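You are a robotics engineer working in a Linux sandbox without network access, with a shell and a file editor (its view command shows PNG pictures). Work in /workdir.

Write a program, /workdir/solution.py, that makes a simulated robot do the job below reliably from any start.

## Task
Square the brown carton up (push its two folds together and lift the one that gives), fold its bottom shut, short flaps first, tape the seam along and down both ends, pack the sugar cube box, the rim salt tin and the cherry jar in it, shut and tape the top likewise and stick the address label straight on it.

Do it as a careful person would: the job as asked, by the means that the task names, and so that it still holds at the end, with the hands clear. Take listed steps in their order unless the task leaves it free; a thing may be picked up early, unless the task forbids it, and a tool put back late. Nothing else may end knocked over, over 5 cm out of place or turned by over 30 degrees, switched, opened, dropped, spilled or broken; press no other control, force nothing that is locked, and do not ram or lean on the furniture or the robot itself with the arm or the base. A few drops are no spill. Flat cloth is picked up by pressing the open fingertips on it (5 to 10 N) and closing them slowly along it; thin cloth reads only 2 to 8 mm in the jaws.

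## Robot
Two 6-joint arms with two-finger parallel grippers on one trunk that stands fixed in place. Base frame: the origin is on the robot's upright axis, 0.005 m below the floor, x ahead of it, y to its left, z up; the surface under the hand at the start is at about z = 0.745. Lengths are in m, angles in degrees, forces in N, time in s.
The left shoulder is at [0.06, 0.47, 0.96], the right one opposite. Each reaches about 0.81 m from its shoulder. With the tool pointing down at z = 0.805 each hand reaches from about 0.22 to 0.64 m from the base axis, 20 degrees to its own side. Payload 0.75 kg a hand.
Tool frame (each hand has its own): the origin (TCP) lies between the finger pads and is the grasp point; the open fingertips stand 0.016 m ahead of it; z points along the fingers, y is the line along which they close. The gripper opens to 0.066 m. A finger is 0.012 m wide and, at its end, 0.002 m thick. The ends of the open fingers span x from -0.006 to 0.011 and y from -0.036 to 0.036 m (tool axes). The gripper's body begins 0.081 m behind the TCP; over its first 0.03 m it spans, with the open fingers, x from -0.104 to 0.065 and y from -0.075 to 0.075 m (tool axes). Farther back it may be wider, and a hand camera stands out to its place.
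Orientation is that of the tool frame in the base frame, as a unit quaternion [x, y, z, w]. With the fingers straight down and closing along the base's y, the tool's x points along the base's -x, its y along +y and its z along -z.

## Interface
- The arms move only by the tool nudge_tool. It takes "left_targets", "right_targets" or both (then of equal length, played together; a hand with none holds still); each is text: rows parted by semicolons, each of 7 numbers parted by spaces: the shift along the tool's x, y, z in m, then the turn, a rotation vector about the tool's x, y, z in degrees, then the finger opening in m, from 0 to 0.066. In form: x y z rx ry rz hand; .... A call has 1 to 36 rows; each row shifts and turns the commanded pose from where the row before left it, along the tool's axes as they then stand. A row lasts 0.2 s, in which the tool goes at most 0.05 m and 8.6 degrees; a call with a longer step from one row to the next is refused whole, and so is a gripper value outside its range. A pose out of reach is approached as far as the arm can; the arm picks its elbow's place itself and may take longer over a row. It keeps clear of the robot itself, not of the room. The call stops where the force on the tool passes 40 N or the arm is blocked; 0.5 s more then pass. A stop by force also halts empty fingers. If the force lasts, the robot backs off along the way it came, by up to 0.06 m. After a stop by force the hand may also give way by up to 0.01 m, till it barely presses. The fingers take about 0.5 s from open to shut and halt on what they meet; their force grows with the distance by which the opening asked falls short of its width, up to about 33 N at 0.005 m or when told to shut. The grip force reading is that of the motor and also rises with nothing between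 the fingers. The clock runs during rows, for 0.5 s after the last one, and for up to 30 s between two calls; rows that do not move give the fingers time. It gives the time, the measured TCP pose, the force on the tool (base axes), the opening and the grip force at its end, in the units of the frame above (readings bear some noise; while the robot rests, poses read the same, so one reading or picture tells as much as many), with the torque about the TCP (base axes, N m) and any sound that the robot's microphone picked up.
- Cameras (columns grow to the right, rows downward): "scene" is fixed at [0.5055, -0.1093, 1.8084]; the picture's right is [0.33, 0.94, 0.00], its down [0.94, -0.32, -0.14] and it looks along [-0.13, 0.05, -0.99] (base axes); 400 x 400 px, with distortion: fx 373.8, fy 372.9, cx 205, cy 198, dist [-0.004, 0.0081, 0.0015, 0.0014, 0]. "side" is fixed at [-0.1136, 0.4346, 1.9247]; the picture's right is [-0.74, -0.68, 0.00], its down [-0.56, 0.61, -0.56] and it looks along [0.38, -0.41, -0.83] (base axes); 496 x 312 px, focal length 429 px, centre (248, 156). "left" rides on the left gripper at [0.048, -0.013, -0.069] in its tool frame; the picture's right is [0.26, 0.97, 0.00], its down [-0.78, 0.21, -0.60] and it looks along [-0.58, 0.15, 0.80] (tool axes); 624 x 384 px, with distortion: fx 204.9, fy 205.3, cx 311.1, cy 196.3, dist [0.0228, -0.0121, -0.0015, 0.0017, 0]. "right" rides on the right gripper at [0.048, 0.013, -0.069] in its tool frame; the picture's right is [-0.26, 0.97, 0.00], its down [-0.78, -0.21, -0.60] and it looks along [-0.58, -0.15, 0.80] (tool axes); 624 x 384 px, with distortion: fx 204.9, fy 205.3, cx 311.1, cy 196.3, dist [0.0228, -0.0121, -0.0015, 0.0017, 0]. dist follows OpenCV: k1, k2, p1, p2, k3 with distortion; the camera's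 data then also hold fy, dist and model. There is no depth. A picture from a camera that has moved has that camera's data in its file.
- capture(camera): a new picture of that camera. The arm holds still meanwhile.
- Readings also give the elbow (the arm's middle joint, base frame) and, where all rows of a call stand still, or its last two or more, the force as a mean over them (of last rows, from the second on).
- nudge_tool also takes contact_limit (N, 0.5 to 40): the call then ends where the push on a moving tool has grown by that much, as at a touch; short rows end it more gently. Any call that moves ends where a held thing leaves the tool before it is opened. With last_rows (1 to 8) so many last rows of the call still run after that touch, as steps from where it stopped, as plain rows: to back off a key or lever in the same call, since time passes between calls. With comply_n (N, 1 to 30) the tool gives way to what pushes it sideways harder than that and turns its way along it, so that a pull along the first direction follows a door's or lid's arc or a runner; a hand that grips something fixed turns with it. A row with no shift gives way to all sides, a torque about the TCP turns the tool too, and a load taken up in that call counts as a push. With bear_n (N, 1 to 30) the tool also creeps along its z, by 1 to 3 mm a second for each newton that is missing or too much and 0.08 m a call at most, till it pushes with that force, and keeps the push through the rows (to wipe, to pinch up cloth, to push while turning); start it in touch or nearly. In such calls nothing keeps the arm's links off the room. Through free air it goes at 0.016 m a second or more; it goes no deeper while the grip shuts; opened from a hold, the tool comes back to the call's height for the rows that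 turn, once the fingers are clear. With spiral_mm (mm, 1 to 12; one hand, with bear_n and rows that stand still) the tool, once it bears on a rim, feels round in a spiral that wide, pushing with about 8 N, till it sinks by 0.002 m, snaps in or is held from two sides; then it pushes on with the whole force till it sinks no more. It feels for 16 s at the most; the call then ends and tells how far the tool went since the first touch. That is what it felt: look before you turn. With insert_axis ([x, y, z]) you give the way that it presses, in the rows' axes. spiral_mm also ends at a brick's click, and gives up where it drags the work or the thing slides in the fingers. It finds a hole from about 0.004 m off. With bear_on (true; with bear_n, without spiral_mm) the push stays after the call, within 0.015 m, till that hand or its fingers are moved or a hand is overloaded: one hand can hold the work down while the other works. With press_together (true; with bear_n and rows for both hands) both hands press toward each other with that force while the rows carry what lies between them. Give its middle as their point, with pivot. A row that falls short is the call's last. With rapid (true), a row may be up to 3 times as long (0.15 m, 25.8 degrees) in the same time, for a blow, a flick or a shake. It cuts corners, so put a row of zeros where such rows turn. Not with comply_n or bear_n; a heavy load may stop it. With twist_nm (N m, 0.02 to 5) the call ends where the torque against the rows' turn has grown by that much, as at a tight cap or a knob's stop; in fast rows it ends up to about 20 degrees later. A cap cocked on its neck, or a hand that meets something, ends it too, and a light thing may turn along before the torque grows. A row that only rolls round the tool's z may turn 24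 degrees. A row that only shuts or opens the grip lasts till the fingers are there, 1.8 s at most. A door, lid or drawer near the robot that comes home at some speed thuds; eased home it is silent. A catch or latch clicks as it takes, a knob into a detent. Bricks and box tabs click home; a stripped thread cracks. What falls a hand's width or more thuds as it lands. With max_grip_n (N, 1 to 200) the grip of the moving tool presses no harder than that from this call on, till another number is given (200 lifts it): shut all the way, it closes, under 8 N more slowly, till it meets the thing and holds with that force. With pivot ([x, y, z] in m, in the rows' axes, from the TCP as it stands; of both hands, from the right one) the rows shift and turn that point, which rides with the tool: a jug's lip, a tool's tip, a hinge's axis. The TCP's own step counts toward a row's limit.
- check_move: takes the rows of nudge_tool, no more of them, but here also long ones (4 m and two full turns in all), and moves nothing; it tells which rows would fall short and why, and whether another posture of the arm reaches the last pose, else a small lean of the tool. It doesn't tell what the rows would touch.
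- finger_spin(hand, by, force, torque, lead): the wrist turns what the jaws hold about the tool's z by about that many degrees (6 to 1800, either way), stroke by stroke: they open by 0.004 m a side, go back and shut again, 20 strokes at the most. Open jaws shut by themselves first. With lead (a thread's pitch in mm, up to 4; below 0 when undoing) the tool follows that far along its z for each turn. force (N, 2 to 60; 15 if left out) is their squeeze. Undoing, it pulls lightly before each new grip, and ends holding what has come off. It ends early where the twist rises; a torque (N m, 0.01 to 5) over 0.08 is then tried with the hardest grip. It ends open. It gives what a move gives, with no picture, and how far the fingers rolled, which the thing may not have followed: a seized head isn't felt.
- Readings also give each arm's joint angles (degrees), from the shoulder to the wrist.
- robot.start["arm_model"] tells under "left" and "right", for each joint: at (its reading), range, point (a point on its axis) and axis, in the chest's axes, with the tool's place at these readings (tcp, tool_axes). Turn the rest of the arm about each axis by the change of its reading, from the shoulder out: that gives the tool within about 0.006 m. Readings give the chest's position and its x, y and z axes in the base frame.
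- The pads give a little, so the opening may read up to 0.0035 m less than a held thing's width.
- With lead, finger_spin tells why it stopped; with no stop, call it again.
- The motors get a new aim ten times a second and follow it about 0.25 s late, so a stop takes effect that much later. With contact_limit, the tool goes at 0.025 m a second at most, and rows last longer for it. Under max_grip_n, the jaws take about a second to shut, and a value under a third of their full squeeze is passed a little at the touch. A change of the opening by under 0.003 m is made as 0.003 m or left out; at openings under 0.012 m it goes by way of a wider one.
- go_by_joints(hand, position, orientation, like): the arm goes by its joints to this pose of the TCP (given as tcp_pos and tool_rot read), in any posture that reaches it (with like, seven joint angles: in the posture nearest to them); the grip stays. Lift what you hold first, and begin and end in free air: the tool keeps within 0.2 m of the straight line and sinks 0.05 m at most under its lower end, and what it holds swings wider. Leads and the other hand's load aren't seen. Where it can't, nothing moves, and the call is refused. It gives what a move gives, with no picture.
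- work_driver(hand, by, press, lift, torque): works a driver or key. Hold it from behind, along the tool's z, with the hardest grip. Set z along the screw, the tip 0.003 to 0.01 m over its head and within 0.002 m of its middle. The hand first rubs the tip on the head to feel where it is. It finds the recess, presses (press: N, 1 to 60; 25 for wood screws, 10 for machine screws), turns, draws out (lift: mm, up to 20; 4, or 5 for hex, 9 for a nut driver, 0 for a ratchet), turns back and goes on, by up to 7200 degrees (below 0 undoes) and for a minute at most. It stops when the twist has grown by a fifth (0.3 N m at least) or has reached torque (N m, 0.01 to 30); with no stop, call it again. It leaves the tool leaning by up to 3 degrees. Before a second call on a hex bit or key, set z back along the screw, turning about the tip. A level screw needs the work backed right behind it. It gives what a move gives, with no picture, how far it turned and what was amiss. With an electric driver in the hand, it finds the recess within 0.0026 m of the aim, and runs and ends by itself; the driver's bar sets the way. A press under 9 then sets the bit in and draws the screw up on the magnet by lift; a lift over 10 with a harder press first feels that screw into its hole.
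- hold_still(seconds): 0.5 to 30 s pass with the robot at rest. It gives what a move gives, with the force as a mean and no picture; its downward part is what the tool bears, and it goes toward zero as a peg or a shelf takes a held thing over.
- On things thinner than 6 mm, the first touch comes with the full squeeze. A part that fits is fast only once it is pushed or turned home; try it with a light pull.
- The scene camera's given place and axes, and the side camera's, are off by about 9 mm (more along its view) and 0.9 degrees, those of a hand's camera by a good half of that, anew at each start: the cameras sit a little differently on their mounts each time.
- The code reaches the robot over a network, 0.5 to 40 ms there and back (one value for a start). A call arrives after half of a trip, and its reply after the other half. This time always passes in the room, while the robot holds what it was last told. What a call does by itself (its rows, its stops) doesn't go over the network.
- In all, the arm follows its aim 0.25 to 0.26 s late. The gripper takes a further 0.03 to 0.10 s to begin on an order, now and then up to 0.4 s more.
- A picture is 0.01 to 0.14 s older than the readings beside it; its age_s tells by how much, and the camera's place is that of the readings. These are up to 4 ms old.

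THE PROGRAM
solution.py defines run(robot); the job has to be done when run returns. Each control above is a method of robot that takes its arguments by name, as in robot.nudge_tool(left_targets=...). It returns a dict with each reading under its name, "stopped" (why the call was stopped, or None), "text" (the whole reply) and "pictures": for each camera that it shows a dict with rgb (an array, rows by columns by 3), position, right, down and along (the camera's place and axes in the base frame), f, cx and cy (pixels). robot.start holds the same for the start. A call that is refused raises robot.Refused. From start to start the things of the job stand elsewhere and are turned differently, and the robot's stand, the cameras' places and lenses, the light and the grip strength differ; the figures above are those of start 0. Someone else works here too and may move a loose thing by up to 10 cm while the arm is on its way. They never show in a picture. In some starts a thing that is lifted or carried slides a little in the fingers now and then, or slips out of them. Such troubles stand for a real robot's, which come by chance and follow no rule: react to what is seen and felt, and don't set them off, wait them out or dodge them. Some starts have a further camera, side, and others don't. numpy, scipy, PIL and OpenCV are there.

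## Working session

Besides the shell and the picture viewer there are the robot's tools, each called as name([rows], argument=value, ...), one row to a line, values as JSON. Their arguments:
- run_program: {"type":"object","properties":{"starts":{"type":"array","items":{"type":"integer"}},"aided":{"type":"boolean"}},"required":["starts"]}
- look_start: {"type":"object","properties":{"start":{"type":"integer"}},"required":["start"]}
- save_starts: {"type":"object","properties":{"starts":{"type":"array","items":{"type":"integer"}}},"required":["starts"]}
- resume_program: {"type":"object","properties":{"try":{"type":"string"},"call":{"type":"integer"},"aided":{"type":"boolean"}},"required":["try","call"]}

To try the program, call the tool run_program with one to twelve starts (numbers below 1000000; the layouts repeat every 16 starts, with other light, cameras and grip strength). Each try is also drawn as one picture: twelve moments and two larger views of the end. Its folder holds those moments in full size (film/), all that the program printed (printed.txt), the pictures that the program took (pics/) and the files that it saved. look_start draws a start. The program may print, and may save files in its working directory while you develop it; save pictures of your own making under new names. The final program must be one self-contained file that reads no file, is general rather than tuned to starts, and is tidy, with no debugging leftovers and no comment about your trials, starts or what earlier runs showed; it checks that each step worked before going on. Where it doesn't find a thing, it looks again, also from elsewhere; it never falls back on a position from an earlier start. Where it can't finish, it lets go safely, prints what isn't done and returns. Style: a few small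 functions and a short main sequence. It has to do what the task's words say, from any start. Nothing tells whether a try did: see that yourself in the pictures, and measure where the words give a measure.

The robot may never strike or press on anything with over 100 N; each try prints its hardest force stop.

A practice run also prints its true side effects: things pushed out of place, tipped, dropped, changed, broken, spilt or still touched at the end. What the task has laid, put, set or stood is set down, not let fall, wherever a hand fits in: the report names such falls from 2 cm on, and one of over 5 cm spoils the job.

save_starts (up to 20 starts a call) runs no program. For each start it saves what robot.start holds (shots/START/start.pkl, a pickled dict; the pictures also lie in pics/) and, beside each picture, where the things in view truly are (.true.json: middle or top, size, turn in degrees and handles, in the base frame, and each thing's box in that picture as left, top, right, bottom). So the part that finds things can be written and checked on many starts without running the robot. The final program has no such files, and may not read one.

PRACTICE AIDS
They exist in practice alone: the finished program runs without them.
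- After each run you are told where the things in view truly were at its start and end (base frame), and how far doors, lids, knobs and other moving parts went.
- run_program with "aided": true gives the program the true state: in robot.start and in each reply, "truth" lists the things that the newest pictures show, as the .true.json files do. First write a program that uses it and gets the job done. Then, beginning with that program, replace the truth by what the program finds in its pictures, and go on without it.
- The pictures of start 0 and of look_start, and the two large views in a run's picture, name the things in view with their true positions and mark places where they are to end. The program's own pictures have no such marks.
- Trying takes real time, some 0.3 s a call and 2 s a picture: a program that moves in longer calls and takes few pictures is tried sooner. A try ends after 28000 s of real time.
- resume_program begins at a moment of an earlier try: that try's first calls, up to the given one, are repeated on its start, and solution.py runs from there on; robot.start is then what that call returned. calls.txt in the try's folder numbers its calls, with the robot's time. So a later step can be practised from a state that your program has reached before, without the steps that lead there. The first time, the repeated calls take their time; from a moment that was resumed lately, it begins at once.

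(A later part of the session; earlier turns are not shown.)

```bash
cd /workdir && wc src/*.py dev/hooks.py dev/off.py && cat src/10_core.py src/22_things.py src/28_cell.py src/30_plan.py
```

```text
  377  1930 15416 src/10_core.py
  162  1053  8176 src/20_view.py
   91   639  5468 src/22_things.py
   60   392  3193 src/25_eyes.py
  131   777  6320 src/28_cell.py
   91   360  3194 src/30_plan.py
  185  1282  9928 src/40_carton.py
  114   605  5179 src/45_flaps.py
  109   627  5217 src/50_tape.py
   82   456  3628 src/60_pack.py
   41   240  1883 src/70_label.py
   19    53   620 src/90_main.py
  133   622  8571 dev/hooks.py
   82   317  5381 dev/off.py
 1677  9353 82174 total
"""Erects a flat carton, tapes its bottom, packs three goods, tapes its top and labels it."""
import copy
import itertools
from functools import cached_property

import cv2
import numpy as np
from numpy.lib.stride_tricks import sliding_window_view
from scipy.optimize import least_squares
from scipy.spatial.transform import Rotation

X, Y, Z = np.eye(3)
OPEN = 0.066
CLEAR = 1.16


class Failed(Exception):
    """A step did not work."""


def require(condition, complaint):
    if not condition:
        raise Failed(complaint)


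# ---------------------------------------------------------------- geometry

def unit(v):
    return np.asarray(v, float) / np.linalg.norm(v)


def shift(x=0.0, y=0.0, z=0.0):
    pose = np.eye(4)
    pose[:3, 3] = x, y, z
    return pose


def turn(axis, degrees, about=(0.0, 0.0, 0.0)):
    pose = np.eye(4)
    pose[:3, :3] = cv2.Rodrigues(unit(axis) * np.radians(degrees))[0]
    pose[:3, 3] = about - pose[:3, :3] @ about
    return pose


def twist(six):
    """The pose given by a shift and a rotation vector."""
    pose = shift(*six[:3])
    pose[:3, :3] = cv2.Rodrigues(np.array(six[3:], float))[0]
    return pose


def place(x, y, z, yaw):
    return shift(x, y, z) @ turn(Z, yaw)


def inverse(pose):
    return np.linalg.inv(pose)


def apply(pose, points):
    return np.asarray(points, float) @ pose[:3, :3].T + pose[:3, 3]


def rotvec(pose):
    return Rotation.from_matrix(pose[:3, :3]).as_rotvec()


def yaw_of(pose):
    return np.degrees(np.arctan2(pose[1, 0], pose[0, 0]))


def wrap(degrees, period=360.0):
    return (degrees + period / 2) % period - period / 2


def heading(yaw, dip=0.0):
    """Unit vector with this bearing that points so many degrees below level."""
    yaw, dip = np.radians([yaw, dip])
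    return np.array([np.cos(yaw) * np.cos(dip), np.sin(yaw) * np.cos(dip), -np.sin(dip)])


def tool(point, yaw, dip, roll=0.0):
    """Tool pose whose fingers point along heading(yaw, dip); at roll 0 they close level."""
    return shift(*point) @ turn(Z, yaw) @ turn(Y, 90 + dip) @ turn(Z, roll)


def tips(point, yaw, dip, roll=0.0):
    """As tool, but the point is where the fingertips end."""
    return tool(point, yaw, dip, roll) @ shift(z=-0.016)


def between(a, b, share):
    pose = a @ twist(np.r_[0, 0, 0, rotvec(inverse(a) @ b) * share])
    pose[:3, 3] = a[:3, 3] + share * (b[:3, 3] - a[:3, 3])
    return pose


def apart(a, b):
    """Distance and angle between two poses."""
    step = inverse(a) @ b
    return np.linalg.norm(step[:3, 3]), np.degrees(np.linalg.norm(rotvec(step)))


def divide(starts, routes, step, degrees):
    """Cuts routes of equal length into the same number of short straight steps."""
    fine = [[] for _ in routes]
    for goals in zip(*routes):
        count = 1 + int(max(max(np.divide(apart(a, b), (step, degrees))) for a, b in zip(starts, goals)))
        for poses, a, b in zip(fine, starts, goals):
            poses += [between(a, b, (i + 1) / count) for i in range(count)]
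        starts = goals
    return fine


def grid(*axes):
    return np.stack(np.meshgrid(*axes, indexing="ij"), -1).reshape(-1, len(axes))


def around(pose, xs, ys, yaws=(0,)):
    """Poses shifted and turned from a pose in all these ways, the nearest first."""
    changes = sorted(grid(xs, ys, yaws), key=lambda change: np.linalg.norm(change * (1, 1, 0.003)))
    return [shift(x, y) @ turn(Z, yaw, pose[:3, 3]) @ pose for x, y, yaw in changes]


def span(reach, pitch):
    return np.arange(-reach, reach + pitch / 2, pitch)


# ---------------------------------------------------------------- arms

UPPER_ARM, FOREARM, HAND = np.array([0.05955, 0.0, 0.3]), 0.3, 0.1997
JOINT_LOW = np.radians([-170, -98, 12, -171, -101, -171])
JOINT_HIGH = np.radians([170, 69.5, 170, 171, 122, 171])
FRICTION = np.radians([0.17, 1.12, 0.55, 0.2, 0.25, 0.2])
SAG = np.radians([0, 0.2, 0.125, 0.8, 0.45, 0])
STIFFNESS = np.array([160.0, 230.0, 400.0, 72.0, 110.0, 20.0])
FINGER_BALLS = np.array([(side * x, radius, z, radius) for side in (-1, 1) for x, z, radius in
                         ((0.005, 0.014, 0.002), (0.007, -0.004, 0.005), (0.01, -0.024, 0.009), (0.017, -0.054, 0.014))])
HAND_BALLS = [(x, y, -0.09, 0.015) for x in (-0.01, 0.01) for y in (-0.06, -0.03, 0.03, 0.06)] + [
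    (0.054, -0.013, -0.084, 0.015), (0.054, 0.013, -0.084, 0.015), (-0.085, 0, -0.117, 0.03),
    (-0.005, 0, -0.125, 0.033), (-0.005, 0, -0.165, 0.033), (0, 0, -0.2, 0.035)]
NO_LOAD = 0.0, np.zeros((1, 4))


def spin(axis, angle):
    c, s = np.cos(angle), np.sin(angle)
    return np.array([[[1, 0, 0], [0, c, -s], [0, s, c]],
                     [[c, 0, s], [0, 1, 0], [-s, 0, c]],
                     [[c, -s, 0], [s, c, 0], [0, 0, 1]]][axis])


class Arm:
    """Kinematics and servo model of one arm. Joint angles are true ones: reading plus offset.

    Its load is a mass and balls (x, y, z, radius) in the tool's frame, the first at the centre of gravity."""

    def __init__(self, side, start):
        self.side = side
        self.signs = np.array([-1, 1, 1, -1, 1, -1]) if side == "left" else np.ones(6)
        self.shoulder = np.add(start["chest position"], start["arm_model"][side]["point"][1])
        self.offset = np.zeros(6)
        self.load = NO_LOAD
        self.grip = OPEN
        self.read(start)
        self.restart()

    def read(self, reply):
        self.reading = np.radians(np.delete(reply[self.side + "_joint angles"], 2)) * self.signs
        self.width = reply[self.side + "_grip_width"]
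        self.force = np.array(reply[self.side + "_wrist_force"])

    def restart(self):
        self.sent, self.goal = self.fk(self.reading), self.reading.copy()
        self.drift, self.push = np.zeros(6), np.zeros(3)

    @property
    def q(self):
        return self.goal + self.offset

    @property
    def aim(self):
        return self.fk(self.q)

    @property
    def pose(self):
        return self.fk(self.reading + self.offset)

    def chain(self, q):
        """Tool pose, a point on each joint's axis, and the axes."""
        waist = spin(2, q[0])
        elbow = self.shoulder + waist @ spin(1, q[1]) @ UPPER_ARM
        fore = waist @ spin(1, q[1] + q[2] - np.pi / 2)
        wrist = elbow + FOREARM * fore[:, 0]
        hand = fore @ spin(0, q[3]) @ spin(1, q[4])
        pose = shift(*(wrist + HAND * hand[:, 0]))
        pose[:3, :3] = hand @ spin(0, q[5]) @ spin(1, np.pi / 2)
        points = np.array([self.shoulder, self.shoulder, elbow, wrist, wrist, wrist])
        return pose, points, np.array([Z, waist[:, 1], waist[:, 1], fore[:, 0], hand[:, 1], hand[:, 0]])

    def fk(self, q):
        return self.chain(q)[0]

    def balls(self, q):
        """Balls that fill the forearm, the hand and its load."""
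        pose, points, _ = self.chain(q)
        finger = FINGER_BALLS + (0, self.grip / 2, 0, 0)
        balls = np.vstack([finger, finger * (1, -1, 1, 1), HAND_BALLS, self.load[1]])
        forearm = np.linspace(points[3], points[2], 8)[1:5]
        return np.r_[np.c_[apply(pose, balls[:, :3]), balls[:, 3]], np.c_[forearm, [0.028] * 4]]

    def leeway(self, path):
        """About how far the hand could stray from a path before a joint reached its end."""
        q = np.array(path) - self.offset
        return min(0.2 * np.min([q - JOINT_LOW, JOINT_HIGH - q]), 1 - np.cos((q[:, 2].min() - JOINT_LOW[2]) / 2))

    def postures(self, pose):
        """The joint angles that give a pose, with the wrist bent either way."""
        wrist = pose[:3, 3] - HAND * pose[:3, 2] - self.shoulder
        out, span, upper = np.hypot(*wrist[:2]), np.linalg.norm(wrist), np.linalg.norm(UPPER_ARM)
        if not 0.1 < span < upper + FOREARM:
            return []
        lean = np.arctan2(out, wrist[2]) - np.arccos((upper ** 2 + span ** 2 - FOREARM ** 2) / (2 * upper * span))
        a, b = np.arctan2(wrist[1], wrist[0]), lean - np.arctan2(UPPER_ARM[0], UPPER_ARM[2])
        c = np.arctan2(out - upper * np.sin(lean), wrist[2] - upper * np.cos(lean)) - b
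        m = (spin(2, a) @ spin(1, b + c - np.pi / 2)).T @ pose[:3, :3] @ spin(1, -np.pi / 2)
        both = np.array([[a, b, c, np.arctan2(s * m[1, 0], -s * m[2, 0]), s * np.arccos(np.clip(m[0, 0], -1, 1)),
                          np.arctan2(s * m[0, 1], s * m[0, 2])] for s in (1, -1)])
        return [q for q in both if np.all((q - self.offset > JOINT_LOW) & (q - self.offset < JOINT_HIGH))]

    def ik(self, pose, near=None):
        """The posture for a pose that continues from `near`; None if there is none."""
        near = self.q if near is None else near
        return next((q for q in self.postures(pose) if abs(q[3] - near[3]) < np.pi / 2 and abs(q[5] - near[5]) < 2), None)

    def follows(self, q, route):
        """Whether the arm can go along the whole route from posture q."""
        for pose in divide([self.fk(q)], [route], 0.05, 12)[0]:
            q = self.ik(pose, q)
            if q is None:
                return False
        return True

    def entry(self, route):
        """The nearest posture from which the whole route can be followed."""
        for q in sorted(self.postures(route[0]), key=lambda q: np.abs(q - self.q).sum()):
            if self.follows(q, route):
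                return q
        raise Failed("the %s arm does not reach" % self.side)

    def climb(self, q, height):
        """Postures that take the hand from q straight up to a height, with the wrist held stiff."""
        path = [q]
        for _ in range(25):
            pose, points, axes = self.chain(path[-1])
            rise = min(height - min(pose[2, 3], points[3, 2]), 0.035)
            if rise < 0.005:
                break
            rates = np.cross(axes[:3], pose[:3, 3] - points[:3])
            change = np.linalg.solve(rates @ rates.T + 0.001 * np.eye(3), rates @ Z * rise)
            path.append(np.clip(path[-1] + np.r_[change, 0, 0, 0], JOINT_LOW + self.offset, JOINT_HIGH + self.offset))
        return path

    def order(self, q):
        """The pose to command so that the joints come to rest at q despite friction and weight."""
        pose, points, axes = self.chain(q)
        elbow, wrist = points[2], points[3]
        links = [(0.79, 0.25 * self.shoulder + 0.75 * elbow, 2), (0.73, 0.38 * elbow + 0.62 * wrist, 3),
                 (0.67, apply(pose, [-0.01, 0, -0.114]), 6)]

        def torque(mass, centre, joints=6):
            return 9.81 * mass * np.sum(np.cross(points - centre, Z) * axes, 1) * (np.arange(6) < joints)

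        self.drift = np.clip(self.drift + (q - self.q) / np.radians(0.1), -1, 1)
        self.goal = q - self.offset
        strain = torque(self.load[0], apply(pose, self.load[1][0, :3])) - np.cross(axes, pose[:3, 3] - points) @ self.push
        sag = SAG * sum(torque(*link) for link in links) + strain / STIFFNESS
        return self.fk(np.minimum(self.goal + self.drift * FRICTION - sag, JOINT_HIGH + 0.007))

    def rows(self, order, count):
        """Rows of nudge_tool that take the commanded pose to `order`."""
        start, rows = self.sent, []
        for i in range(count):
            step = inverse(self.sent) @ between(start, order, (i + 1) / count)
            rows.append(" ".join("%.6f" % v for v in (*step[:3, 3], *np.degrees(rotvec(step)), self.grip)))
            self.sent = self.sent @ step
        return rows


class Rig:
    """Both arms, moved in true base coordinates."""

    def __init__(self, robot):
        self.robot = robot
        self.arms = self.left, self.right = Arm("left", robot.start), Arm("right", robot.start)

    def note(self, reply):
        for arm in self.arms:
            arm.read(reply)
        return reply

    def wait(self):
        self.note(self.robot.hold_still(seconds=0.5))

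    def play(self, paths, **options):
        """Runs joint paths together."""
        rows = {arm: [] for arm in paths}
        for i in range(max(map(len, paths.values()))):
            orders = {arm: arm.order(path[min(i, len(path) - 1)]) for arm, path in paths.items()}
            count = 1 + int(max(max(np.divide(apart(arm.sent, orders[arm]), (0.049, 8.5))) for arm in paths))
            for arm in paths:
                rows[arm] += arm.rows(orders[arm], count)
        for i in range(0, max(map(len, rows.values())), 36):
            targets = {arm.side + "_targets": ";".join(rows[arm][i:i + 36]) for arm in paths}
            reply = self.note(self.robot.nudge_tool(**targets, **options))
            if reply["stopped"] or "out of reach" in reply["text"]:
                for arm in paths:
                    self.resync(arm)
                raise Failed("a move was cut short")

    def jump(self, arm, q):
        """Lets the robot find its own way to a posture. False if it finds none."""
        before = arm.goal, arm.drift
        pose = arm.order(q)
        try:
            self.note(self.robot.go_by_joints(hand=arm.side, position=pose[:3, 3].tolist(),
                                              orientation=Rotation.from_matrix(pose[:3, :3]).as_quat().tolist(),
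                                              like=np.insert(np.degrees(arm.goal) * arm.signs, 2, 0).tolist()))
        except self.robot.Refused:
            arm.goal, arm.drift = before
            return False
        arm.sent = pose
        return True

    def resync(self, arm):
        """Makes the commanded pose known, where the arm now stands."""
        arm.restart()
        self.jump(arm, arm.q)

    def trace(self, routes, step, degrees):
        """Joint paths that take each tool along straight lines through its list of poses."""
        paths = {arm: [arm.q] for arm in routes}
        for arm, poses in zip(routes, divide([arm.aim for arm in routes], list(routes.values()), step, degrees)):
            for pose in poses:
                paths[arm].append(arm.ik(pose, paths[arm][-1]))
                if paths[arm][-1] is None:
                    raise Failed("the %s arm does not reach" % arm.side)
        return {arm: path[1:] + path[-1:] for arm, path in paths.items()}

    def move(self, routes, step=0.01, degrees=5.0):
        self.play(self.trace(routes, step, degrees))

    def swing(self, goals, degrees=6.0):
        """Takes each arm to its joint angles by turning all joints evenly."""
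        count = 1 + int(max(np.abs(q - arm.q).max() for arm, q in goals.items()) / np.radians(degrees))
        self.play({arm: [*np.linspace(arm.q, q, count + 1)[1:], q] for arm, q in goals.items()})

    def rise(self, *arms, height=CLEAR):
        self.play({arm: arm.climb(arm.q, height) for arm in arms})
< truncated lines 374-394 >
# ---------------------------------------------------------------- the things of the job

LONG, WIDE, SHUT, UNFOLDED = 0.124, 0.089, 0.0585, 0.142
FLAT = np.array([(side * x, y, z) for side in (-1, 1) for x, y, z in (
    (0.141, 0.118, 0), (0.141, 0.118, 0.004), (0.137, 0.118, 0.007), (0.141, -0.052, 0.012),
    (0.141, -0.288, 0.013), (0.137, -0.288, 0.007), (0.141, -0.119, 0))])


class Thing:
    """Something on the table: its looks, the boxes that hold it, and its level pose once that is known."""

    def __init__(self, name, marks, boxes, pitch, yaws=(0,)):
        self.name, self.marks, self.boxes, self.pitch, self.yaws = name, marks, np.array(boxes), pitch, np.array(yaws)
        self.pose = None

    @property
    def points(self):
        return np.vstack([grid(*np.linspace(*box, 4).T) for box in self.boxes])

    def at(self, pose):
        """The same thing, imagined elsewhere."""
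        other = copy.copy(self)
        other.pose = pose
        return other

    def spot(self, views, near, reach):
        """Looks for the thing within some reach of a point of the table. False if the views do not show it there."""
        steps = span(reach, self.pitch)
        pose, score = search(views, self.marks, near[2], near[0] + steps, near[1] + steps, self.yaws)
        if score > 0.3:
            self.pose = pose
        return score > 0.3


class Carton(Thing):
    """The squared carton. In its own frame x runs along the seams and z toward the flaps that are next to shut;
    its ends lie `below` and `above` its middle, and it is rolled about x."""

    def __init__(self, pose, roll, below, above):
        self.roll, self.ends, self.skew = roll, (below, above), 0.0
        own = grid((-LONG, LONG), (-WIDE, WIDE), (-below, above))
        self.stance = shift(z=-apply(turn(X, roll), own)[:, 2].min()) @ turn(X, roll)
        self.corners, self.shear = apply(self.stance, own), np.outer(own[:, 1], X)
        super().__init__("carton", None, [[self.corners.min(0), self.corners.max(0)]], None)
        self.pose = pose

    @property
    def frame(self):
        return self.pose @ self.stance


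def known_things():
    drawings = [(u, v, 0) for v, row in ((0.225, (-0.14, -0.043, 0.055, 0.153)), (0.135, (-0.143, -0.045, 0.055)), (0.062, (-0.085, 0.103)))
                for u in row]
    board = shift(-0.0965) @ turn(Y, -62) @ turn(Z, -90)
    text, handle = line(-0.027, 0.027, 0.0085, 0.034), line(-0.145, -0.04, -0.019, 0.045)
    things = {
        "flat": Thing("flat carton", [(*border(-0.142, 0.142, -0.29, 0.12, 0, gap), WARM, 0.25) for gap in (0.045, 0.02)],
                      [[(-0.142, -0.29, 0), (0.142, 0.12, 0.013)]], 0.02, range(-48, 49, 8)),
        "sugar": Thing("sugar cube box",
                       [(text, text + 0.011 * Y, RED, 0.12), (text, text - 0.011 * Y, RED, 0.12),
                        (line(-0.04, 0.04, -0.005, 0.034), line(-0.04, 0.04, -0.0105, 0.034), BRIGHT, 0.15),
                        (*border(-0.045, 0.045, -0.025, 0.025, 0.034, 0.003), None, 0.15)],
                       [[(-0.045, -0.025, 0), (0.045, 0.025, 0.034)]], 0.007, range(0, 360, 15)),
        "tin": Thing("rim salt tin",
                     [(ring(0.027, 0.017), ring(0.045, 0), GREEN, 0.25), (ring(0.027, 0.017), ring(0.008, 0.034), GREEN, 0.25),
                      (ring(0.024, 0.034), ring(0.03, 0.034), None, 0.25)],
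                     [[(-0.027, -0.027, 0), (0.027, 0.027, 0.034)]], 0.008),
        "jar": Thing("cherry jar",
                     [(ring(0.008, 0.06), ring(0.042, 0.06), YELLOW, 0.5), (ring(0.016, 0.06), ring(0.034, 0.055), YELLOW, 0.5),
                      (ring(0.0205, 0.06), ring(0.0275, 0.056), YELLOW, 0.5)],
                     [[(-0.025, -0.025, 0), (0.025, 0.025, 0.06)]], 0.008),
        "feeder": Thing("label feeder",
                        [(grid([-0.005, 0.02, 0.04], [-0.027, 0.027], [0.075]), grid([-0.005, 0.02, 0.04], [-0.049, 0.049], [0.075]), BRIGHT, 0.8),
                         (grid([0.04], [-0.027, 0, 0.027], [0.075]), grid([0.071], [-0.045, 0, 0.045], [0.075]), BRIGHT, 0.8),
                         (*border(-0.057, 0.057, -0.038, 0.038, 0.075, 0.003), BRIGHT, 0.7)],
                        [[(-0.033, -0.06, 0), (0.085, 0.06, 0.075)], [(-0.057, -0.038, 0.07), (0, 0.038, 0.075)]], 0.01, range(-90, 91, 10)),
        "gun": Thing("tape gun",
                     [(ring(0.018, 0.054, 0.036, 0.008), ring(0.075, 0.054, 0.036, 0.008), RED, 0.35),
                      (np.r_[handle, handle], np.r_[handle - 0.035 * Y, handle + 0.035 * Y], RED, 0.35),
                      (ring(0.033, 0.054, 0.036, 0.008), ring(0.042, 0.054, 0.036, 0.008), RED - YELLOW, 0.5),
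                      (np.r_[handle - 0.007 * Y, handle + 0.007 * Y], np.r_[handle - 0.015 * Y, handle + 0.015 * Y], None, 0.4)],
                     [[(-0.154, -0.03, 0), (-0.02, -0.008, 0.045)], [(-0.022, -0.047, 0), (0.088, 0.063, 0.058)],
                      [(0.07, -0.063, 0), (0.154, 0.01, 0.058)]], 0.015, range(-90, 91, 8)),
        "leaflet": Thing("leaflet", [(apply(board, drawings), apply(board @ shift(*off), drawings), WARM, 0.3)
                                     for off in ((-0.045, 0.04), (0.045, -0.045), (0.05, 0.03), (-0.05, -0.035))],
                         [[(-0.0965 + 0.0235 * i, -0.21, 0), (0.0965, 0.21, 0.0442 * (i + 1))] for i in range(6)], 0.02, range(-40, 41, 8))}
    things["flat"].corners, things["flat"].shear = FLAT, 0 * FLAT
    return things


class Cell(Rig):
    """The robot with its cameras and what it knows of its table."""

    def __init__(self, robot):
        super().__init__(robot)
        self.cameras = {arm: Camera(arm.side if arm else "scene", robot.start, arm) for arm in (*self.arms, None)}
        self.things = known_things()
        self.carton = self.things.pop("flat")
        self.table = self.gun_home = None

    def besides(self, *things):
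        return [thing for thing in (self.carton, *self.things.values()) if thing not in things]

    def fill(self, points):
        """Tells a rehearsal that something will pass through these points."""

    def stand(self, points):
        """Tells a rehearsal that these points need the table under them."""

    def holds(self, arm, low, high, name):
        require(low < arm.width < high, "the hand does not hold the " + name)

    def feel(self, steps, count, give):
        """Moves hands on by small steps until something holds them back by `give`."""
        least = np.inf
        for _ in range(count):
            self.move({arm: [shift(*step) @ arm.aim] for arm, step in steps.items()})
            lag = sum((arm.aim - arm.pose)[:3, 3] @ unit(step) for arm, step in steps.items())
            least = min(least, lag)
            if lag > least + give:
                return
        raise Failed("the fingers met nothing")

    def touch_table(self, arm):
        """Corrects an arm's height by touching the table."""
        lever = np.linalg.norm((arm.aim[:3, 3] - arm.shoulder)[:2])
        self.feel({arm: -0.004 * lever * Z}, 20, 0.007 * lever)
        corners = apply(arm.pose, grid((-0.006, 0.006), (-arm.grip / 2, arm.grip / 2), [0.016]))
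        error = corners[:, 2].min() - self.carton.pose[2, 3]
        require(error < 0.006, "the fingers do not get down to the table")
        arm.shoulder, arm.sent, arm.goal = arm.shoulder - error * Z, shift(z=-error) @ arm.sent, arm.reading

    def look(self, *arms):
        self.wait()
        return [self.cameras[arm].look(self.robot) for arm in arms]

    def watch(self, arms, point, distance, swerve=0):
        """Turns empty hands toward a point from some distance."""
        self.rise(*arms)
        for arm in arms:
            arm.grip = OPEN
        self.enter({arm: [viewpoint(arm, point, distance, swerve)] for arm in arms})

    def confirm(self, arm, thing):
        """Takes a last look at a thing under the hand. Fails, after finding it anew, if it has been moved."""
        before = thing.pose
        views = self.look(arm)
        if thing.spot(views, before[:3, 3], 0.03) and apart(before, thing.pose)[0] < 0.018:
            return
        for swerve in (-25, 0, 25):
            self.watch([arm], before[:3, 3], 0.36, swerve)
            views += self.look(arm)
        require(thing.spot(views + self.look(None), before[:3, 3], 0.2), "the %s is not to be seen" % thing.name)
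        raise Failed("the %s has been moved" % thing.name)

    def locate(self, *shapes, arms=None):
        """Finds the carton near where it should be, in the one of these shapes that fits best."""
        arms, views = arms or self.arms, []
        for swerve in (0, 25, -25):
            self.watch(arms, apply(shapes[0].pose, shapes[0].corners.mean(0)), 0.32, swerve)
            views += self.look(*arms, None)
            fits = [fit_carton(views, shape) for shape in shapes]
            best = np.argmax([hits for *_, hits in fits])
            if fits[best][2] > 50:
                self.carton = shapes[best]
                self.carton.pose, self.carton.skew, _ = fits[best]
                return self.carton
        raise Failed("the carton is not to be seen")


def viewpoint(arm, point, distance, swerve):
    """A pose within easy reach in which the hand points at a point."""
    bearing = np.degrees(np.arctan2(*(point - arm.shoulder)[1::-1])) + swerve
    for dip in (62, 52, 72, 44, 82, 36, 92):
        pose = tool(point, bearing, dip) @ shift(0.12 * distance, 0, -distance)
        if any(arm.leeway([q]) > 0.01 and (arm.chain(q)[1][3] - arm.shoulder) @ heading(bearing) > 0.1 for q in arm.postures(pose)):
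            break
    return pose


def fit_carton(views, carton):
    """The carton's pose and skew in degrees as the views show it, and how many points of its outline agree."""
    poses = around(carton.pose, span(0.12, 0.015), span(0.12, 0.015), span(28, 7))
    corners, scores = np.array([apply(pose, carton.corners) for pose in poses]), np.zeros(len(poses))
    for view in views:
        mixes, _, normals = outline(view, corners[0])
        pixels = view.project(mixes @ corners)
        for gap in (0.008, 0.02):
            step = normals * gap * view.camera.focal / np.linalg.norm(mixes @ corners[0] - view.pose[:3, 3], axis=1)[:, None]
            inner, outer = (sample(view.card, pixels + side * step) for side in (-1, 1))
            scores += np.nansum(inner - outer, 1) + np.nansum(np.minimum(inner - 0.7, 0), 1)
    rough = poses[np.argmax(scores)]

    def body(numbers):
        x, y, yaw, skew = numbers
        return apply(rough @ place(x, y, 0, yaw), carton.corners + np.radians(skew) * carton.shear)

    (x, y, yaw, skew), hits = fit_edges(views, body, np.array([0.02, 0.02, 8, 5]), (14, 8, 5, 4))
    return rough @ place(x, y, 0, yaw), skew, hits


def survey(cell):
    """Looks over the whole table, calibrates the robot and finds everything."""
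    for arm in cell.arms:
        cell.resync(arm)
    cell.rise(*cell.arms)
    views = []
    for i, pair in enumerate(SURVEY):
        cell.swing({arm: arm.postures(tool(view[:3], *view[3:]))[0] for arm, view in zip(cell.arms, pair)})
        views += cell.look(*cell.arms, *[None] * (i % 6 == 1))
    flat = cell.carton
    require(flat.spot(views, (0.38, -0.16, 0.74), 0.24), "the carton is not to be seen")
    flat.pose = calibrate(views, flat.pose)
    for name, thing in cell.things.items():
        x, y = {"gun": (0.45, -0.58), "leaflet": (0.7, -0.25)}.get(name, (0.45, 0.18))
        require(thing.spot(views, (x, y, flat.pose[2, 3]), 0.32), "the %s is not to be seen" % thing.name)
    feet = [apply(thing.pose, thing.points * (0.8 if thing is flat else 1)) for thing in cell.besides()]
    cell.table = cv2.convexHull(np.vstack(feet)[:, :2].astype(np.float32))
    cell.gun_home = cell.things["gun"].pose


# ---------------------------------------------------------------- planning

AMPLE = 0.015
ROBOT_BASE = [(-0.3, -0.8, 0.78), (0.186, 0.8, 0.846)]


class Rehearsal(Rig):
    """Goes through motions in thought and keeps the least room that they leave. Fails where that gets too small."""

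    def __init__(self, cell, things, least):
        self.arms = self.left, self.right = [copy.copy(arm) for arm in cell.arms]
        self.table, self.least, self.room = cell.table, least, AMPLE
        solids = [(np.eye(4), np.array(ROBOT_BASE))] + [(thing.pose, box) for thing in things for box in thing.boxes]
        self.frames = np.array([inverse(pose @ shift(*box.mean(0))) for pose, box in solids])
        self.halves = np.array([np.diff(box, axis=0) / 2 for _, box in solids])

    def leave(self, room):
        self.room = min(self.room, room)
        require(self.room > self.least, "there is no room")

    def fill(self, points, radii=0.0):
        out = np.abs(points @ self.frames[:, :3, :3].transpose(0, 2, 1) + self.frames[:, None, :3, 3]) - self.halves
        self.leave(np.min(np.linalg.norm(np.maximum(out, 0), axis=2) + np.minimum(out.max(2), 0) - radii))

    def stand(self, points):
        self.leave(AMPLE + min(cv2.pointPolygonTest(self.table, (x, y), True) for x, y, _ in points) / 3)

    def confirm(self, arm, thing):
        pass

    def holds(self, arm, low, high, name):
        pass

    def feel(self, steps, count, give):
        self.move({arm: [shift(*count / 3 * step) @ arm.aim] for arm, step in steps.items()})

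    def touch_table(self, arm):
        self.move({arm: [shift(z=-0.012) @ arm.aim]})

    def trace(self, routes, step, degrees):
        paths = super().trace(routes, 0.03, 12)
        self.leave(min(arm.leeway(path) for arm, path in paths.items()))
        return paths

    def play(self, paths, **options):
        for arm, path in paths.items():
            balls = np.vstack([arm.balls(q) for q in path])
            self.fill(balls[:, :3], balls[:, 3])
            self.jump(arm, path[-1])

    def jump(self, arm, q):
        arm.goal = arm.reading = q - arm.offset
        return True

    def swing(self, goals, degrees=None):
        super().swing(goals, 15)


def rehearse(cell, motion, options, things, least=-0.004):
    """The first option with which a motion leaves ample room among some things, or else the best; and that room."""
    best = None
    for option in options:
        rehearsal = Rehearsal(cell, things, least)
        try:
            motion(rehearsal, *option)
        except Failed:
            continue
        best, least = option, rehearsal.room + 0.001
        if least >= AMPLE:
            break
    require(best, "there is no room to " + motion.__name__.replace("_", " "))
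    return best, least


def possible(cell, motion, options, things, least):
    try:
        return rehearse(cell, motion, options, things, least)[0]
    except Failed:
        return None


def choose(cell, motion, options, things):
    return rehearse(cell, motion, options, things)[0]


def perform(cell, motion, options, things):
    option = choose(cell, motion, options, things)
    motion(cell, *option)
    return option
```

```bash
cd /workdir && cat src/40_carton.py src/45_flaps.py src/90_main.py
```

```text
# ---------------------------------------------------------------- squaring and turning the carton

def at_left_fold(flat, dip, z, lean=0):
    return flat @ shift(0, 0.125, z) @ turn(Y, -lean) @ tips((0, 0, 0), -90, dip)


def at_left_wall(flat, angle):
    """The fingertips on their way up the left wall when that has risen by an angle, the far one leading at first."""
    height, dip, lead = (np.interp(angle, (52, 70, 90, 116), row) for row in ((0.014, 0.045, 0.078, 0.078), (77, 62, 45, 36), (1, 0.7, 0, 0)))
    point = (0.012, 0.119, 0.0035) + height * heading(-90, -angle) + 0.005 * heading(90, angle - 90)
    return flat @ shift(*point) @ turn(Y, -28 * lead) @ tips((0, 0, 0), -90, dip, 35 * lead) @ shift(y=-0.015)


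def astride_fold(flat, angle, inward=0.0, swivel=80):
    """The open hand with one finger against the right fold and the other over the top wall, when the fold is open by an angle.

    While the carton is nearly flat the hand swivels, so that the finger's hard side pushes rather than its pad."""
    cos, sin = np.cos(np.radians(angle)), np.sin(np.radians(angle))
    swivel = np.interp(angle, (25, 55), (swivel, 0))
    y = -0.12 - (0.17 - inward) * cos + min(0.002 - 0.0035 * sin, (0.01 * cos - 0.0035) / sin) - 0.0067 * np.sin(np.radians(swivel))
    return flat @ tips((0, y, max((0.17 - inward) * sin - 0.006, 0.003)), 90 - swivel, 78, 90) @ shift(y=OPEN / 2)


def meet_folds(rig, flat, gap, swivel, dip=77, lean=0):
    """Sets the left fingers down at a gap from the flat carton's left fold and pushes it nearly there.

    Gives the pose in which it would touch them."""
    left, right = rig.arms
    left.grip, right.grip = 0.03 - 0.0008 * lean, OPEN
    stops = [at_left_fold(flat @ shift(y=gap), dip, z, lean) for z in (0.03, 0.012, 0)]
    meets = [astride_fold(flat @ shift(0, y, z), 2, 0, swivel) for y, z in ((-0.014, 0.025), (-0.014, 0.006), (-0.014, 0), (gap - 0.009, 0))]
    rig.enter({left: stops, right: meets})
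    rig.move({left: stops[1:2], right: meets[1:2]}, step=0.007)
    for arm in rig.arms:
        rig.touch_table(arm)
    rig.move({right: meets[2:]}, step=0.007)
    return flat @ shift(y=gap)


def slide_flat(rig, flat, end, gap, lean, dip, x):
    """Slides the flat carton over the table, held lightly by its folds."""
    left, right = rig.arms
    rig.fill(apply(flat.pose @ shift(y=gap - 0.009 - AMPLE), flat.points[flat.points[:, 1] > 0]))
    start, end = meet_folds(rig, flat.pose @ shift(x), gap, 0, dip, lean), end @ shift(x)
    rig.feel({left: -0.001 * start[:3, 1], right: 0.001 * start[:3, 1]}, 14, 0.003)
    start = start @ shift(y=(inverse(start) @ (left.aim - at_left_fold(start, dip, 0, lean)))[1, 3])
    rig.move({left: [at_left_fold(end, 77, 0.0015)], right: [end @ inverse(start) @ right.aim]}, step=0.005, degrees=2)
    rig.move({right: [astride_fold(end, 4, -0.015, 0)]}, step=0.006)


def lift_fold(rig, flat, squeeze):
    """Pushes the flat carton's folds together and lifts the right one as it gives."""
    left, right = rig.arms
    spans = []
    for stages in ([(2, 0.012)], [(8, squeeze), (14, squeeze), (22, 0.014), (32, 0.009)]):
        rig.move({right: [astride_fold(flat, *stage) for stage in stages]}, step=0.004)
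        spans.append(np.linalg.norm(apply(left.pose, (0, 0, 0.016)) - apply(right.pose, (0, -OPEN / 2, 0.008))))
    peek(rig, "gave %.4f" % (spans[0] - spans[1]), *rig.arms)
    if spans[1] > spans[0] - 0.005:
        rig.move({right: [astride_fold(flat, 3, inward) for inward in (0.008, -0.015)]}, step=0.006)
        raise Failed("the fold did not give")


def bend_past_square(rig, flat):
    """Leans the walls over as far as they go, so that they spring back to square."""
    left, right = rig.arms
    rig.fill(apply(flat @ shift(y=0.119) @ turn(X, 45), grid(span(UNFOLDED, 0.035), np.arange(0.02, 0.171, 0.025), [0])))
    rig.bear(right, 6)
    rig.move({left: [left.aim @ shift(z=-0.02), flat @ tips((0, 0.27, 0.2), -90, 40)]}, step=0.02)
    peek(rig, "alone", right)
    rig.move({right: [astride_fold(flat, angle) for angle in (120, 126, 132, 137, 137, 137)]}, step=0.008)
    peek(rig, "bent", right)
    right.push = np.zeros(3)
    rig.move({right: [astride_fold(flat @ shift(z=0.0004 * (135 - angle)), angle) for angle in range(135, 84, -10)]}, step=0.008)


def open_flat(rig, flat, x, away, squeeze=0.022):
    """Opens the flat carton into a square tube, which slides `away` to the right meanwhile. Gives the tube's pose."""
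    left, right = rig.arms
    flat = meet_folds(rig, flat @ shift(x), 0.009, 80)
    end = flat @ shift(y=-away)
    rig.fill(apply(flat @ shift(-x), grid((-UNFOLDED, UNFOLDED), np.linspace(-0.25, 0.05, 7), (0.01, 0.06, 0.11))))
    rig.stand(apply(end @ shift(-x), ring(0.07, 0, count=4)))
    lift_fold(rig, flat, squeeze)
    rig.move({left: [flat @ turn(Y, -lean, (-0.015, 0, 0)) @ at_left_fold(np.eye(4), 77, 0) for lean in (0, 28)],
              right: [astride_fold(flat, *stage) for stage in ((44, 0.006), (50, 0.005))]}, step=0.006, degrees=3.5)
    stages = [(between(flat, end, (angle - 52) / 64), angle) for angle in range(52, 117, 8)]
    rig.move({left: [at_left_wall(*stage) for stage in stages], right: [astride_fold(*stage) for stage in stages]}, step=0.007, degrees=3.5)
    peek(rig, "raised", *rig.arms)
    bend_past_square(rig, end)
    return end @ shift(-x) @ turn(Z, -90)


def lay_out(cell):
    """Brings the flat carton to where both hands have room to open it. Gives the way to open it there."""
    flat, things, aways = cell.carton, cell.besides(cell.carton), (0.03, 0.06, 0.09, 0.12)

    def holds(end):
        return itertools.product([flat], [end], (0.009, 0.035, 0.06, 0.09), (0, 15, 28), (77, 98), (0, -0.035, 0.035))

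    def open_the_carton(rig, end, away):
        open_flat(rig, end, 0, away)
        rehearse(cell, slide_flat, holds(end), things)

    for least in (0.006, 0.001, -0.003, -0.006):
        cell.locate(flat)
        way = possible(cell, open_flat, itertools.product([flat.pose], (0, -0.025, 0.025), aways), things, least)
        if way:
            return way
        end, _ = choose(cell, open_the_carton, itertools.product(work_places(flat, (5, 15, -5)), aways[1:3]), things)
        perform(cell, slide_flat, holds(end), things)
        flat.pose = end
    raise Failed("the flat carton does not slide")


def square_up(cell):
    """Opens the flat carton into a tube that lies on its side."""
    flat = cell.carton
    tube = cell.locate(Carton(open_flat(cell, *lay_out(cell)), 90, UNFOLDED, UNFOLDED), flat)
    require(tube is not flat and abs(tube.skew) < 15, "the carton did not open")


def roll_over(rig, carton, goal, spot, roll, high):
    """Lifts the carton between the fingertips, rolls it over and sets it down as `goal`.

    The end walls are held at a spot (y, z) of the carton. The right hand rolls it, and the left is only a pivot."""
    left, right = rig.arms
    rig.stand(apply(goal.pose, goal.corners * 0.6))
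    stages = [(carton, 0), (carton, high), (carton.at(goal.pose), high),
              *((Carton(goal.pose, angle, *carton.ends), 0.018) for angle in np.linspace(carton.roll, goal.roll, 13)), (goal, -0.001)]
    frames = [shift(z=lift) @ stage.frame for stage, lift in stages]
    for frame in frames[1:]:
        rig.fill(apply(frame @ inverse(carton.stance), carton.points))

    def holds(frames, gap):
        half = np.array([LONG + gap, 0.0008 * carton.skew, 0])
        middle = np.r_[np.radians(carton.skew) * spot[0], spot]
        rolled = [frame @ tips(middle + half, 180, 0, roll + carton.roll) for frame in frames]
        return {left: [tips(apply(frame, middle - half), yaw_of(frame), 9) for frame in frames],
                right: [pose @ turn(Y, -8 * pose[2, 0], (0, 0, 0.016)) for pose in rolled]}

    left.grip, right.grip = 0.0, OPEN
    rig.enter(holds(frames, 0.024))
    rig.move(holds(frames[:1], 0.005))
    rig.feel({left: 0.001 * frames[0][:3, 0], right: -0.001 * frames[0][:3, 0]}, 12, 0.0065)
    gap = (right.aim - holds(frames[:1], 0)[right][0])[:3, 3] @ frames[0][:3, 0]
    fingers(rig, "gap %.4f" % gap, *rig.arms)
    rig.move(holds(frames[1:], gap), step=0.007, degrees=4)
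    fingers(rig, "carried", *rig.arms)
    rig.move(holds(frames[-1:], 0.028), step=0.007)


def slide(rig, carton, end, side, roll):
    """Drags the standing carton over the table by one of its long flaps."""
    right, pinch = rig.right, carton.stance @ tips((0, side * 0.087, 0.108), 0, 90, roll)
    route = [between(carton.pose, end, share) for share in np.linspace(0, 1, 5)]
    rig.stand(apply(end, carton.corners * 0.6))
    rig.fill(np.vstack([apply(pose, carton.points) for pose in route[1:]]))
    right.grip = 0.05
    rig.enter({right: [shift(z=0.06) @ carton.pose @ pinch, *(pose @ pinch for pose in route)]})
    rig.move({right: [carton.pose @ pinch]})
    rig.jaws(right, 0)
    rig.holds(right, 0.0005, 0.008, "flap")
    rig.move({right: [*(shift(z=0.006) @ pose @ pinch for pose in route), shift(z=0.002) @ end @ pinch]}, step=0.008, degrees=3)
    rig.jaws(right, 0.05)
    rig.move({right: [shift(z=0.06) @ end @ pinch]}, step=0.02)


def work_places(carton, yaws):
    """Places for the carton between the two arms, the handiest first."""
    return around(place(0.38, -0.18, carton.pose[2, 3], yaws[0]), np.arange(-0.06, 0.13, 0.02), span(0.125, 0.025), np.subtract(yaws, yaws[0]))


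def tumbles(carton, rolls, spots):
    """The ways to roll the carton over to one of these rolls, held at one of these spots."""
    return ((carton, Carton(pose, roll, *carton.ends), *way) for pose in work_places(carton, (-72, -82, -62, -92, -102))
            for roll, *way in itertools.product(rolls, spots, (0, 180), (0.02, 0.09)))


def tumble(cell, ways):
    carton = cell.carton
    _, goal, *_ = perform(cell, roll_over, ways, cell.besides(carton))
    require(cell.locate(goal, carton) is goal, "the carton did not roll over")


# ---------------------------------------------------------------- folding the flaps

def on_flap(inward, angle, reach, along, gap):
    """A point a gap outside the flap that folds along `inward`, when that is folded by an angle."""
    cos, sin = np.cos(np.radians(angle)), np.sin(np.radians(angle))
    hinge = -inward * (0.122, 0.087, 0) + Z * (0.056 if inward[1] else 0.0515) + along * np.abs(np.cross(Z, inward))
    return hinge + reach * (sin * inward + cos * Z) + gap * (sin * Z - cos * inward)


def crease_short_flaps(rig, frame):
    """Folds both short flaps in beyond level, so that they spring back only part of the way."""
    left, right = rig.arms
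    left.grip = right.grip = 0.0
    stages = [(0, 0.03), *((angle, 0) for angle in (*range(0, 111, 10), 110, 110, 100, 85, 70, 55))]
    routes = {left: [frame @ tips(on_flap(X, angle, 0.064, 0, gap + 0.003), 0, np.interp(angle, (0, 90), (35, 55)))
                     for angle, gap in stages],
              right: [frame @ tips(on_flap(-X, angle, np.interp(angle, (0, 60), (0.07, 0.061)), 0,
                                           gap + np.interp(angle, (0, 90), (0.012, 0.003))), 0, 90) for angle, gap in stages]}
    rig.enter(routes)
    rig.move(routes, step=0.012)
    rig.move({left: [shift(z=0.01) @ left.aim @ shift(z=-0.06)], right: [shift(z=0.07) @ right.aim]}, step=0.02)


def fold_long_flaps(rig, frame):
    """Folds the long flaps over the short ones, which the right hand holds down meanwhile. The left hand stays on them."""
    left, right = rig.arms
    height = frame[2, 3] + 0.19
    pinch = [frame @ shift(x, 0.087, 0.056) @ turn(X, angle) @ tips([0, 0, 0.06], 0, 12)
             for x, angle in ((-0.17, 0), *((-0.09, angle) for angle in range(0, 71, 10)))]
    wedge = [frame @ shift(x, y, z) @ turn(X, tilt) @ tips([0, 0, 0], 0, 62, -90) @ shift(y=0.034)
             for x, y, z, tilt in ((0.08, 0.01, 0.2, 20), (0.075, 0.01, 0.1, 30), (0.056, 0.026, 0.055, 35), (0.056, 0.026, 0.048, 35))]
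    front = [frame @ tips(on_flap(Y, angle, np.interp(angle, (40, 70), (0.071, 0.062)), np.interp(angle, (70, 80), (-0.07, 0.05)), gap),
                          90, np.interp(angle, (0, 60, 80, 90), (45, 60, 60, 80)))
             for angle, gap in ((0, 0.04), *((angle, 0.002) for angle in range(0, 91, 10)))]
    back = [frame @ tips(on_flap(-Y, angle, 0.065, -0.048, gap), -28, 40) @ shift(y=-0.034)
            for angle, gap in ((25, 0.03), *((angle, 0.004) for angle in range(30, 91, 10)))]
    left.grip, right.grip = 0.05, OPEN
    rig.enter({left: pinch}, height - 0.09)
    rig.move({left: pinch[1:2]})
    rig.jaws(left, 0)
    rig.holds(left, 0.0005, 0.008, "flap")
    peek(rig, "pinch %.4f" % left.width, left)
    rig.enter({right: wedge}, height)
    rig.move({right: wedge})
    peek(rig, "wedge", right)
    rig.move({left: pinch[1:7]}, step=0.008, degrees=4)
    peek(rig, "roll", left)
    rig.move({right: [frame @ shift(0, -0.03, 0.06) @ inverse(frame) @ right.aim, wedge[0]]})
    rig.move({left: pinch[7:]}, step=0.008, degrees=4)
    right.grip = 0.03
    rig.enter({right: front}, height)
    rig.move({right: front})
    peek(rig, "front", left, right)
    rig.jaws(left, 0.02)
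    rig.move({left: [left.aim @ shift(z=-0.07)]})
    left.grip = OPEN
    rig.enter({left: back}, height)
    rig.move({left: back})
    rig.bear(left, 8)
    rig.rise(right)


def bring_carton(cell, yaws, work):
    """Slides the carton to the handiest place at one of these angles where there is room for some work on it."""
    carton, things = cell.carton, cell.besides(cell.carton)

    def ways(end):
        return itertools.product([carton], [end], (-1, 1), (0, 180))

    def work_on_the_carton(rig, end):
        rig.fill(apply(end, carton.points))
        work(rig, carton.at(end))
        rehearse(cell, slide, ways(end), things)

    end, = choose(cell, work_on_the_carton, zip(work_places(carton, yaws)), things)
    perform(cell, slide, ways(end), things)
    carton.pose = end
    return cell.locate(carton)


def seal(cell):
    """Shuts and tapes the carton's upper end."""
    def close(rig, carton):
        run_tape(hold_shut(rig, carton), carton.frame, 106, 50)

    def hold_shut(rig, carton):
        crease_short_flaps(rig, carton.frame)
        fold_long_flaps(rig, carton.frame)
        rig.right.load = 0.42, np.c_[apply(inverse(GUN_HANG), GUN_BALLS[:, :3]), GUN_BALLS[:, 3]]
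        return rig

    carton, gun = bring_carton(cell, (-42, -52, -32, -62), close), cell.things["gun"]
    save(cell, "placed%d" % (carton.ends[0] < 0.1))
    shut_and_tape(cell)


def shut_and_tape(cell):
    carton, gun = cell.carton, cell.things["gun"]
    crease_short_flaps(cell, carton.frame)
    fold_long_flaps(cell, carton.frame)
    carton = cell.locate(Carton(carton.pose, 0, carton.ends[0], SHUT), arms=[cell.right])
    save(cell, "shut%d" % (carton.ends[0] < 0.1))
    tape(cell)


def tape(cell):
    carton, gun = cell.carton, cell.things["gun"]
    take_gun(cell, gun)
    perform(cell, run_tape, itertools.product([carton.frame], (118, 106), (0, 50)), cell.besides(carton, gun))
    cell.rise(cell.left)
    lay_gun(cell, gun)
    cell.locate(carton)


# ---------------------------------------------------------------- the job

def stand_on_end(cell):
    tumble(cell, tumbles(cell.carton, [0], [(0.01, 0), (0.026, 0)]))


def turn_upright(cell):
    def ways(carton):
        return [(carton, Carton(carton.pose, roll, *carton.ends), (0, -0.027), 180, 0.02) for roll in (180, -180)]

    def room_to_roll(rig, carton):
        rig.leave(rehearse(cell, roll_over, ways(carton), cell.besides(cell.carton), rig.least)[1])

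    tumble(cell, ways(bring_carton(cell, (-72, -82, -62, -92, -102), room_to_roll)))
    cell.carton = Carton(cell.carton.pose, 0, SHUT, UNFOLDED)
```

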